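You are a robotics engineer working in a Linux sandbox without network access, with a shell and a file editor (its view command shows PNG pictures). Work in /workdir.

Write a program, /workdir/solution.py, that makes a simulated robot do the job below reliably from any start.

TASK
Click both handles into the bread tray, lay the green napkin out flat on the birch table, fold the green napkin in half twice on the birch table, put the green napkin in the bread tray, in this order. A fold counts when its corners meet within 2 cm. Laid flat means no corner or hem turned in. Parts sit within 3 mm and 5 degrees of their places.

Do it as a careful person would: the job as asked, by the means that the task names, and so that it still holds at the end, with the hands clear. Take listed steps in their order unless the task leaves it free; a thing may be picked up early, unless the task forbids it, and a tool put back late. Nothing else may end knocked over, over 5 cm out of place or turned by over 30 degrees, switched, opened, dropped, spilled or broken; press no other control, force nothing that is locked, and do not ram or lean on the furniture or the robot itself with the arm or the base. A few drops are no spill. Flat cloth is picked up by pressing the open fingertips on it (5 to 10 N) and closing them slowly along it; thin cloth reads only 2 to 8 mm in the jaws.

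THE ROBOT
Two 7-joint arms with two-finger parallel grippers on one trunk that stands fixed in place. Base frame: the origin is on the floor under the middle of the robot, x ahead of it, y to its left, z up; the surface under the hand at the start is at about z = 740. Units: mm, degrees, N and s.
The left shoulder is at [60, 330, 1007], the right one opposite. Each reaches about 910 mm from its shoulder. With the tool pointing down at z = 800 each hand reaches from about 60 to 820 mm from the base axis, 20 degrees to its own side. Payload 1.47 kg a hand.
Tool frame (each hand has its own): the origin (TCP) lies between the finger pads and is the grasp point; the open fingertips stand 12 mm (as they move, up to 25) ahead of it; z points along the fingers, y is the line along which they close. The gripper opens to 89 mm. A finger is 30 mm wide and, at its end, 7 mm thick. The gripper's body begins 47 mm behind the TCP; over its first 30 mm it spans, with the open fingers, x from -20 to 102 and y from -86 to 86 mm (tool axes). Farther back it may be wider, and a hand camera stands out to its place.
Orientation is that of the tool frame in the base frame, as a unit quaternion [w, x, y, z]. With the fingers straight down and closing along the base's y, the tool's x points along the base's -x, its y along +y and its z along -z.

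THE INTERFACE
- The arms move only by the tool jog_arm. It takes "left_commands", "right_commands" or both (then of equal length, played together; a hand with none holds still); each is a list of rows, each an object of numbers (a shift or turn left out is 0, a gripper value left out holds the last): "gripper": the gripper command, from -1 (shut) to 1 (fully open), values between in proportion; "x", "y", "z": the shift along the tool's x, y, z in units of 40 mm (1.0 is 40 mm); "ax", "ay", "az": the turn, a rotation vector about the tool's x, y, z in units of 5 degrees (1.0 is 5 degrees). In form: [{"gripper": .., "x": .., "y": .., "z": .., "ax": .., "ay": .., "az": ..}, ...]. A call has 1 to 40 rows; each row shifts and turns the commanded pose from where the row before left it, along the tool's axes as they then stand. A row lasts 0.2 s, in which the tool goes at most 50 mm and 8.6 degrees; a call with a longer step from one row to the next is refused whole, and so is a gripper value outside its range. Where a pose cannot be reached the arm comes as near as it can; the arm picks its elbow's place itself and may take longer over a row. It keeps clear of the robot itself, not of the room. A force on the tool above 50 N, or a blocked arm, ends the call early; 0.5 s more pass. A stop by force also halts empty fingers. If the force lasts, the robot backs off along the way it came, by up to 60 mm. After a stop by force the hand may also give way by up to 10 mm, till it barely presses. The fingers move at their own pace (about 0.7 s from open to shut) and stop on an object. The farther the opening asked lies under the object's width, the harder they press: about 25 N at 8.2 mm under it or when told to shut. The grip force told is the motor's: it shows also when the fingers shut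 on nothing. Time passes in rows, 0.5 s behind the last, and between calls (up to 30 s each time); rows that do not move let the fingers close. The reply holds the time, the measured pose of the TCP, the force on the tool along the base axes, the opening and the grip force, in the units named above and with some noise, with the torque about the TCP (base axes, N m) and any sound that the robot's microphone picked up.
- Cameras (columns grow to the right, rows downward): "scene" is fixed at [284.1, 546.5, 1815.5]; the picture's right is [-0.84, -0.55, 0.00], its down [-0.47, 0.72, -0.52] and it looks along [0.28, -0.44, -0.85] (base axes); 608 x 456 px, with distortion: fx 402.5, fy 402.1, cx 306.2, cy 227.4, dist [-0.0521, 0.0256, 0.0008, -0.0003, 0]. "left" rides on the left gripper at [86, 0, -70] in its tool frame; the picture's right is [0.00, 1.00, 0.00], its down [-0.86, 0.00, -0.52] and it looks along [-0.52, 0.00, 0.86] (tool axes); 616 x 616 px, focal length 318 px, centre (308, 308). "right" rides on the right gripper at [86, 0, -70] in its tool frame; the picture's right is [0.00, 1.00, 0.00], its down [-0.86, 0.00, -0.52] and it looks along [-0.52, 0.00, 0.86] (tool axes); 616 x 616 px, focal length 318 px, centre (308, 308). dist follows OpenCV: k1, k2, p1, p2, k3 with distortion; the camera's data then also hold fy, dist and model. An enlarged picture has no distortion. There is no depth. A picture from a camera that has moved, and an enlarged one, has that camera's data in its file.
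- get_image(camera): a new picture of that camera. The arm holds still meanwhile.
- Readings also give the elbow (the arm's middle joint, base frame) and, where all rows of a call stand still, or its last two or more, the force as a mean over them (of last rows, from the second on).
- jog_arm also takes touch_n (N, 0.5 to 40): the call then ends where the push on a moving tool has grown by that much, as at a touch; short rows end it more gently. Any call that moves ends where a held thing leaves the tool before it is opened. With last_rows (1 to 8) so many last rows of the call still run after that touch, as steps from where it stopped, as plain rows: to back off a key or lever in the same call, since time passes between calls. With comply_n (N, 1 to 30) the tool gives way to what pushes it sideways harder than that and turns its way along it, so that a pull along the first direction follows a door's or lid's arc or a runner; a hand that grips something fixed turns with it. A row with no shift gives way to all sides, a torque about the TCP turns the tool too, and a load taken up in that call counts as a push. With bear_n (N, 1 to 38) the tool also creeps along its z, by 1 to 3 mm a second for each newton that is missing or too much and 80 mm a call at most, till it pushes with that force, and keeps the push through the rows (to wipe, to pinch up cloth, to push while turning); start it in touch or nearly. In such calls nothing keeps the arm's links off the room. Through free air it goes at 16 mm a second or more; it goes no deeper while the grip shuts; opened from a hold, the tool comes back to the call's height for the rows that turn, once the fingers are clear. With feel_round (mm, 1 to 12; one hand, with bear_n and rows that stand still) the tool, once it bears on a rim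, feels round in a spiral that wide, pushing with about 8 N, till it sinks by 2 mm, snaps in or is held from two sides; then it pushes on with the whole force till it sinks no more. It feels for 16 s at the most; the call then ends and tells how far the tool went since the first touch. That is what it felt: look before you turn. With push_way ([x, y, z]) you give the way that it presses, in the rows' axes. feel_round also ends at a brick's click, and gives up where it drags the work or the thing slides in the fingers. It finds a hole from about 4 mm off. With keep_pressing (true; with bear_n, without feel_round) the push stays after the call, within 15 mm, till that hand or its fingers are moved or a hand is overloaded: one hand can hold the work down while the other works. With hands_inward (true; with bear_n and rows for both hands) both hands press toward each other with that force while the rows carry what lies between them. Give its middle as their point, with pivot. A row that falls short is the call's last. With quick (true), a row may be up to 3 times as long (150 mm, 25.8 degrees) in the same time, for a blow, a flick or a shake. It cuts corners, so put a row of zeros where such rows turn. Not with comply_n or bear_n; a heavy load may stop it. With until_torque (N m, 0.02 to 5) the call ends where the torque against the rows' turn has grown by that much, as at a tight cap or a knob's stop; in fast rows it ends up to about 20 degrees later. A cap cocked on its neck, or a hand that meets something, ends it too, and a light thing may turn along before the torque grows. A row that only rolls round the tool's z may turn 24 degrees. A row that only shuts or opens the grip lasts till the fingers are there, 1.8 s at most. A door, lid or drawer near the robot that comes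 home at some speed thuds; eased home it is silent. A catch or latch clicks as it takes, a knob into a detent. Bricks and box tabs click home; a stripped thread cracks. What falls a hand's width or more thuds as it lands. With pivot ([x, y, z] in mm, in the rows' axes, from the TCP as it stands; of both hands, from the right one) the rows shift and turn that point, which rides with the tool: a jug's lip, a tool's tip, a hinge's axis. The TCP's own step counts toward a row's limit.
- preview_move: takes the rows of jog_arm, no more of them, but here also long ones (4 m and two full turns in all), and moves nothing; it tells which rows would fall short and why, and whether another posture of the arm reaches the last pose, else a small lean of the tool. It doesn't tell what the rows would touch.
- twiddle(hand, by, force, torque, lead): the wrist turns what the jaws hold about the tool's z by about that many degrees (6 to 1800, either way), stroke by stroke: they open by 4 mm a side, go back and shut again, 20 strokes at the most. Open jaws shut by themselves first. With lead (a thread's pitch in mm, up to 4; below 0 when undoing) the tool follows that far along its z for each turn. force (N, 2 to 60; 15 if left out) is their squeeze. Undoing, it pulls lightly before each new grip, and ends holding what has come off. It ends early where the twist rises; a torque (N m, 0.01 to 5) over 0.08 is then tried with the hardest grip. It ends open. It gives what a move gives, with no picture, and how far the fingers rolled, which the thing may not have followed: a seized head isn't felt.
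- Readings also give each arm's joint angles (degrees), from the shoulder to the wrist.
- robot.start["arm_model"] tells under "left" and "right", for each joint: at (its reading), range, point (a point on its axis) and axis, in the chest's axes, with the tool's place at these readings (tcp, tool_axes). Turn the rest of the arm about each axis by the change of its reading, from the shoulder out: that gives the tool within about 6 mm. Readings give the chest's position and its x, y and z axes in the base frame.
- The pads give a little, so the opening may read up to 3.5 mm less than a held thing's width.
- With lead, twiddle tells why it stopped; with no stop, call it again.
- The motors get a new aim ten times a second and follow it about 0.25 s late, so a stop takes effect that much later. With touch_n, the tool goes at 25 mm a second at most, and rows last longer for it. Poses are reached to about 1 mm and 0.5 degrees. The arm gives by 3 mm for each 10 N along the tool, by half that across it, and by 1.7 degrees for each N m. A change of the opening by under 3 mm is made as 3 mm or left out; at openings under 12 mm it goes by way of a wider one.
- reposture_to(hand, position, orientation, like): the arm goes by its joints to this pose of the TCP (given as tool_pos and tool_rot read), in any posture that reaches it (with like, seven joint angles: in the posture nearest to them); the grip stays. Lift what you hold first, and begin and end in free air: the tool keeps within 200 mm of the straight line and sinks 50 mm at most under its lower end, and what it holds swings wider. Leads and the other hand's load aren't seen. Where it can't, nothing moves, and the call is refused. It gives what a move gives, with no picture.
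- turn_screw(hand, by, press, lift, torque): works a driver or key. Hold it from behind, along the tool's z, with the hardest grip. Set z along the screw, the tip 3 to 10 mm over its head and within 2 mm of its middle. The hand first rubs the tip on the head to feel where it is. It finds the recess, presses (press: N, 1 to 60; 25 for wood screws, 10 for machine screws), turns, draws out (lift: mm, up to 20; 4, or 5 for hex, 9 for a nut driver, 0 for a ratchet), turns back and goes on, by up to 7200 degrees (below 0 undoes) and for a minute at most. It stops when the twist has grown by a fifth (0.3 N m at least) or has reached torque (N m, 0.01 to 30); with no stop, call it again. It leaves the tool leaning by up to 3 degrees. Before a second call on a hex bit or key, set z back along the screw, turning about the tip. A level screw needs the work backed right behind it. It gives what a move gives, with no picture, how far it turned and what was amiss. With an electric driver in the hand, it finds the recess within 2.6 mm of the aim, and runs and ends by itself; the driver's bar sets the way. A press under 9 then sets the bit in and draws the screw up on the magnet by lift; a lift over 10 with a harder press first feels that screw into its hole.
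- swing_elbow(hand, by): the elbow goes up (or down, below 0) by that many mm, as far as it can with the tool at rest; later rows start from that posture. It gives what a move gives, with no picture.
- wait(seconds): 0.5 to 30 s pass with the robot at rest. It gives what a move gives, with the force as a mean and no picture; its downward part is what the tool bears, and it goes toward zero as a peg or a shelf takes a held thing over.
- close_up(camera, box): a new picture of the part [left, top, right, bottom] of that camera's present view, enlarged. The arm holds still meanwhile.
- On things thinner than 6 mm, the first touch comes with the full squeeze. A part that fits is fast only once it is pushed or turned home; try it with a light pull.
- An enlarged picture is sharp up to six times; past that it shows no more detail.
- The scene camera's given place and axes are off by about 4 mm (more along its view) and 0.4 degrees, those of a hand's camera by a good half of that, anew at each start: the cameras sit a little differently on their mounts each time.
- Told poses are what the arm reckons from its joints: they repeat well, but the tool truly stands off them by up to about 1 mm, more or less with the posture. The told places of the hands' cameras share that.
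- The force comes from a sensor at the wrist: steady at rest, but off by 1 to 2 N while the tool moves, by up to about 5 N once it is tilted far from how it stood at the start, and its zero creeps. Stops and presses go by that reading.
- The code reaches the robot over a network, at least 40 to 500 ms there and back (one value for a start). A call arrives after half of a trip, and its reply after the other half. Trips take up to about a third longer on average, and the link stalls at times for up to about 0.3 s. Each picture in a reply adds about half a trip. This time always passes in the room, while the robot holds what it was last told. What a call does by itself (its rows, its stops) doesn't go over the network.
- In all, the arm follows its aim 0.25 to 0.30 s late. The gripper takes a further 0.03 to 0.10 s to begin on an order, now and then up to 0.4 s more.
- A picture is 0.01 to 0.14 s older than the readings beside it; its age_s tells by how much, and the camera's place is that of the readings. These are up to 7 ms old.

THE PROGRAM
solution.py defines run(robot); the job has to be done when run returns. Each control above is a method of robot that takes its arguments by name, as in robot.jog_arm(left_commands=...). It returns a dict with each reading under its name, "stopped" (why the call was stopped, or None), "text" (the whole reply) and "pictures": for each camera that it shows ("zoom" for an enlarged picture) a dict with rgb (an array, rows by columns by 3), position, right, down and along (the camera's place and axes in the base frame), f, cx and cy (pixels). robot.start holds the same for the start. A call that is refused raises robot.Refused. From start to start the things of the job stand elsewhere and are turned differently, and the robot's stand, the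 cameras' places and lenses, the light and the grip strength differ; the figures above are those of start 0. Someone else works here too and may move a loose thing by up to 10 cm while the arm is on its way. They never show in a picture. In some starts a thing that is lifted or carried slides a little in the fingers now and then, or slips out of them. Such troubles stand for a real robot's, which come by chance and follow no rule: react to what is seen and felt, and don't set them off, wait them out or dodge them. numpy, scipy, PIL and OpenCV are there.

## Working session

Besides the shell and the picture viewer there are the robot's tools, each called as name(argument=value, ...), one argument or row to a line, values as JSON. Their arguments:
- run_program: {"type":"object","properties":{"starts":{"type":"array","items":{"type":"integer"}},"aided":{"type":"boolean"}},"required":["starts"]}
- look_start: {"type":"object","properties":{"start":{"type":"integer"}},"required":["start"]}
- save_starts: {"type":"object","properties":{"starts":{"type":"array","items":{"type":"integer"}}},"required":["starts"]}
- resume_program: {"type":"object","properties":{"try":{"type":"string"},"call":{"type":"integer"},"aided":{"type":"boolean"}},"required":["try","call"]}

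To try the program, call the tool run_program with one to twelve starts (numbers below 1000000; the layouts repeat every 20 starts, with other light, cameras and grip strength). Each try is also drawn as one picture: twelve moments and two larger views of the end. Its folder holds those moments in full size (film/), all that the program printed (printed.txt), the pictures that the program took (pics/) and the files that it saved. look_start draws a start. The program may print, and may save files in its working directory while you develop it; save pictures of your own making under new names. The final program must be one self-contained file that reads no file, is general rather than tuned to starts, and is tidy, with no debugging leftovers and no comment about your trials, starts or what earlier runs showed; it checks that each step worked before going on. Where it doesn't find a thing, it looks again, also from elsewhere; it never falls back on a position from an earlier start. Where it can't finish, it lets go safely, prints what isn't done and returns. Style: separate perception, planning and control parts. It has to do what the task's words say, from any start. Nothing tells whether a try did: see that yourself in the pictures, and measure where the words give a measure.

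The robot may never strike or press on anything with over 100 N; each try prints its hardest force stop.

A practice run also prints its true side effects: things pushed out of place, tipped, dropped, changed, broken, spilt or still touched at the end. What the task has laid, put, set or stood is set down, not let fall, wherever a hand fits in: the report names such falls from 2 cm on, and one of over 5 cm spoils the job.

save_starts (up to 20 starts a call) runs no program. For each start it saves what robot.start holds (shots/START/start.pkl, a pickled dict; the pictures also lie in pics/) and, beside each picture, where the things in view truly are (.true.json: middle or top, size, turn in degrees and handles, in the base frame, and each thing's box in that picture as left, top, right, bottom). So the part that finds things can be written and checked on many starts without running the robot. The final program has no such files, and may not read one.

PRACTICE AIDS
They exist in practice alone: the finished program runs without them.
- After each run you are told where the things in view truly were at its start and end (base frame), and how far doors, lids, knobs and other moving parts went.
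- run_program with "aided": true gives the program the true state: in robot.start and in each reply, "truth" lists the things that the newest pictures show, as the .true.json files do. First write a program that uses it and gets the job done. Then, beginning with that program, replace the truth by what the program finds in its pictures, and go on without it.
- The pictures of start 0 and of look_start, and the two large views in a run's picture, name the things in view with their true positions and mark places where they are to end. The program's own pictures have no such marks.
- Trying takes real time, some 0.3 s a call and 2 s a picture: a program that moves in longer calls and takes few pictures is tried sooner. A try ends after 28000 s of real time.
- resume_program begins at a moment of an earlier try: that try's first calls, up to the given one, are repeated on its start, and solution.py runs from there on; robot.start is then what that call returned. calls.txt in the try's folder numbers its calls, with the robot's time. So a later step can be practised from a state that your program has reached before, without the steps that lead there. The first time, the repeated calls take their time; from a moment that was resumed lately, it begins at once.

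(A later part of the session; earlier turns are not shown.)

run_program(
  starts=[0,1,3,5,6,10,13,15,16,17,18,19],
  aided=true,
)

```text
start 0: the program ran to its end; ended at 568 s after 271 calls; force stops 0; side effects: none; picture: runs/040_start0/film.png
truly, at the start (base frame, mm): bread tray middle [411.0, -391.0, 756.0], turned -92.0 degrees; brass handle middle [626.0, -457.0, 779.0], turned 175.0 degrees; brass handle middle [636.0, -337.0, 779.0], turned 175.0 degrees; green napkin middle [487.0, 274.0, 763.0], its own corners [[402.0, 223.0, 741.0], [449.0, 339.0, 741.0], [429.0, 309.0, 795.0], [592.0, 179.0, 741.0]], 22% lying open; bread tray top [411.0, -391.0, 748.0], turned -92.0 degrees; handle block middle [631.0, -397.0, 753.0], turned -95.0 degrees
truly, at the end (base frame, mm): bread tray middle [411.0, -392.0, 756.0], turned -92.0 degrees; brass handle middle [407.0, -520.0, 785.0], turned -92.0 degrees; brass handle middle [416.0, -263.0, 785.0], turned -92.0 degrees; green napkin middle [403.0, -380.0, 754.0], its own corners [[485.0, -291.0, 749.0], [481.0, -292.0, 761.0], [478.0, -287.0, 761.0], [464.0, -290.0, 749.0]], 24% lying open; birch table top [646.0, -330.0, 740.0], turned -90.0 degrees; bread tray top [411.0, -392.0, 748.0], turned -92.0 degrees; handle block middle [631.0, -397.0, 753.0], turned -95.0 degrees
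real 2021 s; ! flat t=434 ! fold 1 True t=482  ! fold 2 True t=531 15 ! put False t=565 21

start 1: the program ran to its end; ended at 580 s after 285 calls; force stops 0; side effects: none; picture: runs/040_start1/film.png
truly, at the start (base frame, mm): bread tray middle [364.0, -325.0, 756.0], turned -89.0 degrees; brass handle middle [565.0, -394.0, 779.0], turned 179.0 degrees; brass handle middle [568.0, -274.0, 779.0], turned 179.0 degrees; green napkin middle [505.0, 382.0, 761.0], its own corners [[407.0, 346.0, 741.0], [475.0, 445.0, 744.0], [465.0, 454.0, 743.0], [597.0, 286.0, 741.0]], 24% lying open; birch table top [596.0, -280.0, 740.0], turned -90.0 degrees; bread tray top [364.0, -325.0, 748.0], turned -89.0 degrees; handle block middle [566.0, -334.0, 753.0], turned -91.0 degrees
truly, at the end (base frame, mm): bread tray middle [365.0, -325.0, 756.0], turned -89.0 degrees; brass handle middle [368.0, -454.0, 785.0], turned -88.0 degrees; brass handle middle [361.0, -197.0, 785.0], turned -89.0 degrees; green napkin middle [377.0, -321.0, 758.0], its own corners [[413.0, -232.0, 758.0], [477.0, -277.0, 751.0], [479.0, -304.0, 749.0], [469.0, -242.0, 762.0]], 26% lying open; birch table top [596.0, -280.0, 740.0], turned -90.0 degrees; bread tray top [365.0, -325.0, 748.0], turned -89.0 degrees; handle block middle [566.0, -334.0, 753.0], turned -91.0 degrees
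real 1927 s; ! flat t=460 ! fold 1 True t=504  ! fold 2 True t=544 64 ! put False t=577 98

start 3: the program ran to its end; ended at 852 s after 401 calls; force stops 1, the hardest at 50 N; side effects: none; picture: runs/040_start3/film.png
truly, at the start (base frame, mm): bread tray middle [419.0, -475.0, 756.0], turned -86.0 degrees; brass handle middle [643.0, -544.0, 779.0], turned -173.0 degrees; brass handle middle [630.0, -425.0, 779.0], turned -173.0 degrees; green napkin middle [584.0, 226.0, 761.0], its own corners [[503.0, 154.0, 741.0], [540.0, 271.0, 742.0], [533.0, 302.0, 764.0], [720.0, 163.0, 741.0]], 23% lying open; birch table top [646.0, -430.0, 740.0], turned -90.0 degrees; bread tray top [419.0, -475.0, 748.0], turned -86.0 degrees
truly, at the end (base frame, mm): bread tray middle [419.0, -475.0, 756.0], turned -86.0 degrees; brass handle middle [427.0, -603.0, 785.0], turned -86.0 degrees; brass handle middle [410.0, -347.0, 785.0], turned -86.0 degrees; green napkin middle [549.0, 152.0, 743.0], its own corners [[625.0, 248.0, 746.0], [629.0, 244.0, 741.0], [557.0, 153.0, 743.0], [624.0, 241.0, 759.0]], 26% lying open; birch table top [646.0, -430.0, 740.0], turned -90.0 degrees; bread tray top [419.0, -475.0, 748.0], turned -86.0 degrees; handle block middle [637.0, -485.0, 753.0], turned -83.0 degrees
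real 2901 s; ! flat t=764 ! fold 1 True t=806  ! fold 2 False t=849 117

start 5: the program ran to its end; ended at 994 s after 459 calls; force stops 1, the hardest at 50 N; side effects: none; picture: runs/040_start5/film.png
truly, at the start (base frame, mm): bread tray middle [371.0, -448.0, 756.0], turned -88.0 degrees; brass handle middle [566.0, -495.0, 779.0], turned -180.0 degrees; brass handle middle [566.0, -375.0, 779.0], turned -180.0 degrees; green napkin middle [489.0, 204.0, 760.0], its own corners [[395.0, 158.0, 741.0], [465.0, 267.0, 741.0], [457.0, 260.0, 755.0], [620.0, 93.0, 741.0]], 26% lying open; birch table top [596.0, -380.0, 740.0], turned -90.0 degrees; bread tray top [371.0, -448.0, 748.0], turned -88.0 degrees
truly, at the end (base frame, mm): bread tray middle [372.0, -448.0, 756.0], turned -87.0 degrees; brass handle middle [377.0, -576.0, 785.0], turned -88.0 degrees; brass handle middle [366.0, -319.0, 785.0], turned -87.0 degrees; green napkin middle [461.0, 97.0, 741.0], its own corners [[294.0, 282.0, 741.0], [276.0, -69.0, 746.0], [626.0, -87.0, 752.0], [636.0, 255.0, 741.0]], 98% lying open; birch table top [596.0, -380.0, 740.0], turned -90.0 degrees; bread tray top [372.0, -448.0, 748.0], turned -87.0 degrees; handle block middle [566.0, -435.0, 753.0], turned -90.0 degrees
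real 3202 s;

start 6: the program ran to its end; ended at 538 s after 257 calls; force stops 0; side effects: none; picture: runs/040_start6/film.png
truly, at the start (base frame, mm): bread tray middle [365.0, -438.0, 756.0], turned -87.0 degrees; brass handle middle [558.0, -503.0, 779.0], turned -179.0 degrees; brass handle middle [555.0, -383.0, 779.0], turned -179.0 degrees; green napkin middle [496.0, 260.0, 759.0], its own corners [[384.0, 226.0, 741.0], [466.0, 333.0, 742.0], [448.0, 347.0, 757.0], [534.0, 135.0, 741.0]], 22% lying open; birch table top [596.0, -380.0, 740.0], turned -90.0 degrees; bread tray top [365.0, -438.0, 748.0], turned -87.0 degrees; handle block middle [557.0, -443.0, 753.0], turned -89.0 degrees
truly, at the end (base frame, mm): bread tray middle [367.0, -438.0, 756.0], turned -87.0 degrees; brass handle middle [374.0, -567.0, 785.0], turned -87.0 degrees; brass handle middle [359.0, -310.0, 785.0], turned -87.0 degrees; green napkin middle [353.0, -440.0, 761.0], its own corners [[411.0, -367.0, 749.0], [422.0, -360.0, 757.0], [425.0, -366.0, 759.0], [377.0, -380.0, 748.0]], 20% lying open; birch table top [596.0, -380.0, 740.0], turned -90.0 degrees; bread tray top [367.0, -438.0, 748.0], turned -87.0 degrees; handle block middle [557.0, -442.0, 753.0], turned -89.0 degrees
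real 1873 s; ! flat t=406 ! fold 1 True t=449  ! fold 2 True t=499 11 ! put False t=534 51

start 10: the program ran to its end; ended at 624 s after 299 calls; force stops 0; side effects: none; picture: runs/040_start10/film.png
truly, at the start (base frame, mm): bread tray middle [424.0, -365.0, 756.0], turned -86.0 degrees; brass handle middle [641.0, -438.0, 779.0], turned -174.0 degrees; brass handle middle [629.0, -319.0, 779.0], turned -174.0 degrees; green napkin middle [582.0, 310.0, 760.0], its own corners [[475.0, 271.0, 741.0], [555.0, 379.0, 743.0], [578.0, 362.0, 757.0], [695.0, 193.0, 741.0]], 27% lying open; birch table top [646.0, -330.0, 740.0], turned -90.0 degrees; bread tray top [424.0, -365.0, 748.0], turned -86.0 degrees; handle block middle [635.0, -379.0, 753.0], turned -84.0 degrees
truly, at the end (base frame, mm): bread tray middle [425.0, -365.0, 756.0], turned -86.0 degrees; brass handle middle [434.0, -494.0, 785.0], turned -86.0 degrees; brass handle middle [415.0, -237.0, 785.0], turned -86.0 degrees; green napkin middle [436.0, -375.0, 752.0], its own corners [[534.0, -304.0, 749.0], [536.0, -307.0, 757.0], [526.0, -300.0, 762.0], [520.0, -326.0, 749.0]], 26% lying open; birch table top [646.0, -330.0, 740.0], turned -90.0 degrees; bread tray top [425.0, -365.0, 748.0], turned -86.0 degrees; handle block middle [634.0, -379.0, 753.0], turned -84.0 degrees
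real 1963 s; ! flat t=496 ! fold 1 True t=543  ! fold 2 True t=587 12 ! put True t=621 30

start 13: the program ran to its end; ended at 416 s after 204 calls; force stops 0; side effects: none; picture: runs/040_start13/film.png
truly, at the start (base frame, mm): bread tray middle [417.0, -434.0, 756.0], turned -87.0 degrees; brass handle middle [632.0, -511.0, 779.0], turned 174.0 degrees; brass handle middle [644.0, -391.0, 779.0], turned 174.0 degrees; green napkin middle [544.0, 309.0, 759.0], its own corners [[456.0, 253.0, 741.0], [494.0, 356.0, 741.0], [505.0, 339.0, 771.0], [714.0, 282.0, 741.0]], 27% lying open; bread tray top [417.0, -434.0, 748.0], turned -87.0 degrees
truly, at the end (base frame, mm): bread tray middle [417.0, -434.0, 756.0], turned -87.0 degrees; brass handle middle [424.0, -562.0, 785.0], turned -87.0 degrees; brass handle middle [411.0, -305.0, 785.0], turned -87.0 degrees; green napkin middle [568.0, 153.0, 743.0], its own corners [[586.0, 225.0, 746.0], [652.0, 231.0, 743.0], [651.0, 233.0, 746.0], [659.0, 222.0, 760.0]], 25% lying open; bread tray top [417.0, -434.0, 748.0], turned -87.0 degrees; handle block middle [638.0, -451.0, 753.0], turned -96.0 degrees
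real 1341 s; ! flat t=317 ! fold 1 True t=366  ! fold 2 False t=412 74

start 15: the program ran to its end; ended at 660 s after 334 calls; force stops 2, the hardest at 60 N; side effects: none; picture: runs/040_start15/film.png
truly, at the start (base frame, mm): bread tray middle [423.0, -367.0, 756.0], turned -95.0 degrees; brass handle middle [616.0, -445.0, 779.0], turned -180.0 degrees; brass handle middle [616.0, -325.0, 779.0], turned -180.0 degrees; green napkin middle [587.0, 259.0, 761.0], its own corners [[494.0, 196.0, 745.0], [552.0, 322.0, 742.0], [536.0, 308.0, 752.0], [733.0, 166.0, 741.0]], 23% lying open; birch table top [646.0, -330.0, 740.0], turned -90.0 degrees; bread tray top [423.0, -367.0, 748.0], turned -95.0 degrees; handle block middle [616.0, -385.0, 753.0], turned -90.0 degrees
truly, at the end (base frame, mm): bread tray middle [424.0, -367.0, 756.0], turned -95.0 degrees; brass handle middle [413.0, -495.0, 785.0], turned -95.0 degrees; brass handle middle [434.0, -239.0, 785.0], turned -95.0 degrees; green napkin middle [423.0, -382.0, 752.0], its own corners [[511.0, -315.0, 751.0], [524.0, -313.0, 759.0], [529.0, -315.0, 765.0], [518.0, -345.0, 763.0]], 26% lying open; birch table top [646.0, -330.0, 740.0], turned -90.0 degrees; bread tray top [424.0, -367.0, 748.0], turned -95.0 degrees; handle block middle [616.0, -385.0, 753.0], turned -90.0 degrees
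real 2389 s; ! flat t=533 ! fold 1 True t=580  ! fold 2 True t=624 32 ! put False t=657 33

start 16: the program ran to its end; ended at 463 s after 239 calls; force stops 1, the hardest at 50 N; side effects: none; picture: runs/040_start16/film.png
truly, at the start (base frame, mm): bread tray middle [377.0, -364.0, 756.0], turned -84.0 degrees; brass handle middle [576.0, -464.0, 779.0], turned 170.0 degrees; brass handle middle [597.0, -346.0, 779.0], turned 170.0 degrees; green napkin middle [498.0, 325.0, 761.0], its own corners [[417.0, 272.0, 741.0], [454.0, 394.0, 741.0], [461.0, 354.0, 778.0], [589.0, 234.0, 741.0]], 21% lying open; birch table top [596.0, -330.0, 740.0], turned -90.0 degrees; bread tray top [377.0, -364.0, 748.0], turned -84.0 degrees
truly, at the end (base frame, mm): bread tray middle [377.0, -364.0, 756.0], turned -84.0 degrees; brass handle middle [390.0, -492.0, 785.0], turned -84.0 degrees; brass handle middle [364.0, -236.0, 785.0], turned -83.0 degrees; green napkin middle [558.0, 156.0, 744.0], its own corners [[643.0, 248.0, 741.0], [641.0, 252.0, 741.0], [645.0, 248.0, 741.0], [512.0, 104.0, 744.0]], 26% lying open; birch table top [596.0, -330.0, 740.0], turned -90.0 degrees; bread tray top [377.0, -364.0, 748.0], turned -84.0 degrees; handle block middle [587.0, -405.0, 753.0], turned -100.0 degrees
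real 1622 s; ! flat t=362 ! fold 1 True t=409  ! fold 2 False t=459 196

start 17: the program ran to its end; ended at 547 s after 276 calls; force stops 1, the hardest at 50 N; side effects: none; picture: runs/040_start17/film.png
truly, at the start (base frame, mm): bread tray middle [361.0, -442.0, 756.0], turned -99.0 degrees; brass handle middle [556.0, -507.0, 779.0], turned 179.0 degrees; brass handle middle [558.0, -387.0, 779.0], turned 179.0 degrees; green napkin middle [505.0, 249.0, 759.0], its own corners [[420.0, 162.0, 741.0], [450.0, 301.0, 742.0], [489.0, 298.0, 769.0], [650.0, 170.0, 741.0]], 31% lying open; birch table top [596.0, -380.0, 740.0], turned -90.0 degrees; bread tray top [361.0, -442.0, 748.0], turned -99.0 degrees; handle block middle [557.0, -447.0, 753.0], turned -91.0 degrees
truly, at the end (base frame, mm): bread tray middle [361.0, -442.0, 756.0], turned -99.0 degrees; brass handle middle [342.0, -569.0, 785.0], turned -99.0 degrees; brass handle middle [381.0, -315.0, 785.0], turned -99.0 degrees; green napkin middle [364.0, -444.0, 754.0], its own corners [[475.0, -406.0, 754.0], [471.0, -411.0, 749.0], [463.0, -389.0, 751.0], [475.0, -401.0, 760.0]], 25% lying open; birch table top [596.0, -380.0, 740.0], turned -90.0 degrees; bread tray top [361.0, -442.0, 748.0], turned -99.0 degrees; handle block middle [556.0, -447.0, 753.0], turned -91.0 degrees
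real 1876 s; ! flat t=426 ! fold 1 True t=466  ! fold 2 True t=510 24 ! put True t=544 23

start 18: the program ran to its end; ended at 852 s after 418 calls; force stops 0; side effects: none; picture: runs/040_start18/film.png
truly, at the start (base frame, mm): bread tray middle [364.0, -324.0, 756.0], turned -97.0 degrees; brass handle middle [571.0, -401.0, 779.0], turned -175.0 degrees; brass handle middle [560.0, -282.0, 779.0], turned -175.0 degrees; green napkin middle [512.0, 380.0, 760.0], its own corners [[423.0, 340.0, 741.0], [460.0, 446.0, 741.0], [473.0, 418.0, 768.0], [614.0, 276.0, 741.0]], 22% lying open; birch table top [596.0, -280.0, 740.0], turned -90.0 degrees; bread tray top [364.0, -324.0, 748.0], turned -97.0 degrees; handle block middle [566.0, -342.0, 753.0], turned -85.0 degrees
truly, at the end (base frame, mm): bread tray middle [365.0, -324.0, 756.0], turned -97.0 degrees; brass handle middle [348.0, -452.0, 785.0], turned -98.0 degrees; brass handle middle [382.0, -197.0, 785.0], turned -97.0 degrees; green napkin middle [363.0, -334.0, 764.0], its own corners [[459.0, -320.0, 752.0], [459.0, -287.0, 756.0], [457.0, -270.0, 761.0], [424.0, -263.0, 755.0]], 21% lying open; birch table top [596.0, -280.0, 740.0], turned -90.0 degrees; bread tray top [365.0, -324.0, 748.0], turned -97.0 degrees; handle block middle [565.0, -342.0, 753.0], turned -85.0 degrees
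real 2835 s; ! flat t=719 ! fold 1 True t=766  ! fold 2 True t=813 18 ! put False t=850 67

start 19: the program ran to its end; ended at 386 s after 203 calls; force stops 0; side effects: none; picture: runs/040_start19/film.png
truly, at the start (base frame, mm): bread tray middle [417.0, -389.0, 756.0], turned -97.0 degrees; brass handle middle [621.0, -461.0, 779.0], turned 175.0 degrees; brass handle middle [631.0, -342.0, 779.0], turned 175.0 degrees; green napkin middle [526.0, 321.0, 759.0], its own corners [[419.0, 288.0, 741.0], [490.0, 393.0, 741.0], [490.0, 378.0, 756.0], [661.0, 205.0, 741.0]], 26% lying open; bread tray top [417.0, -389.0, 748.0], turned -97.0 degrees
truly, at the end (base frame, mm): bread tray middle [417.0, -389.0, 756.0], turned -97.0 degrees; brass handle middle [433.0, -261.0, 785.0], turned -98.0 degrees; brass handle middle [401.0, -516.0, 785.0], turned 83.0 degrees; green napkin middle [414.0, -391.0, 759.0], its own corners [[504.0, -320.0, 757.0], [518.0, -352.0, 752.0], [512.0, -332.0, 752.0], [515.0, -335.0, 758.0]], 22% lying open; birch table top [646.0, -330.0, 740.0], turned -90.0 degrees; bread tray top [417.0, -389.0, 748.0], turned -97.0 degrees; handle block middle [627.0, -401.0, 753.0], turned -95.0 degrees
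real 1369 s; ! flat t=262 ! fold 1 True t=307  ! fold 2 True t=349 17 ! put True t=383 35
```

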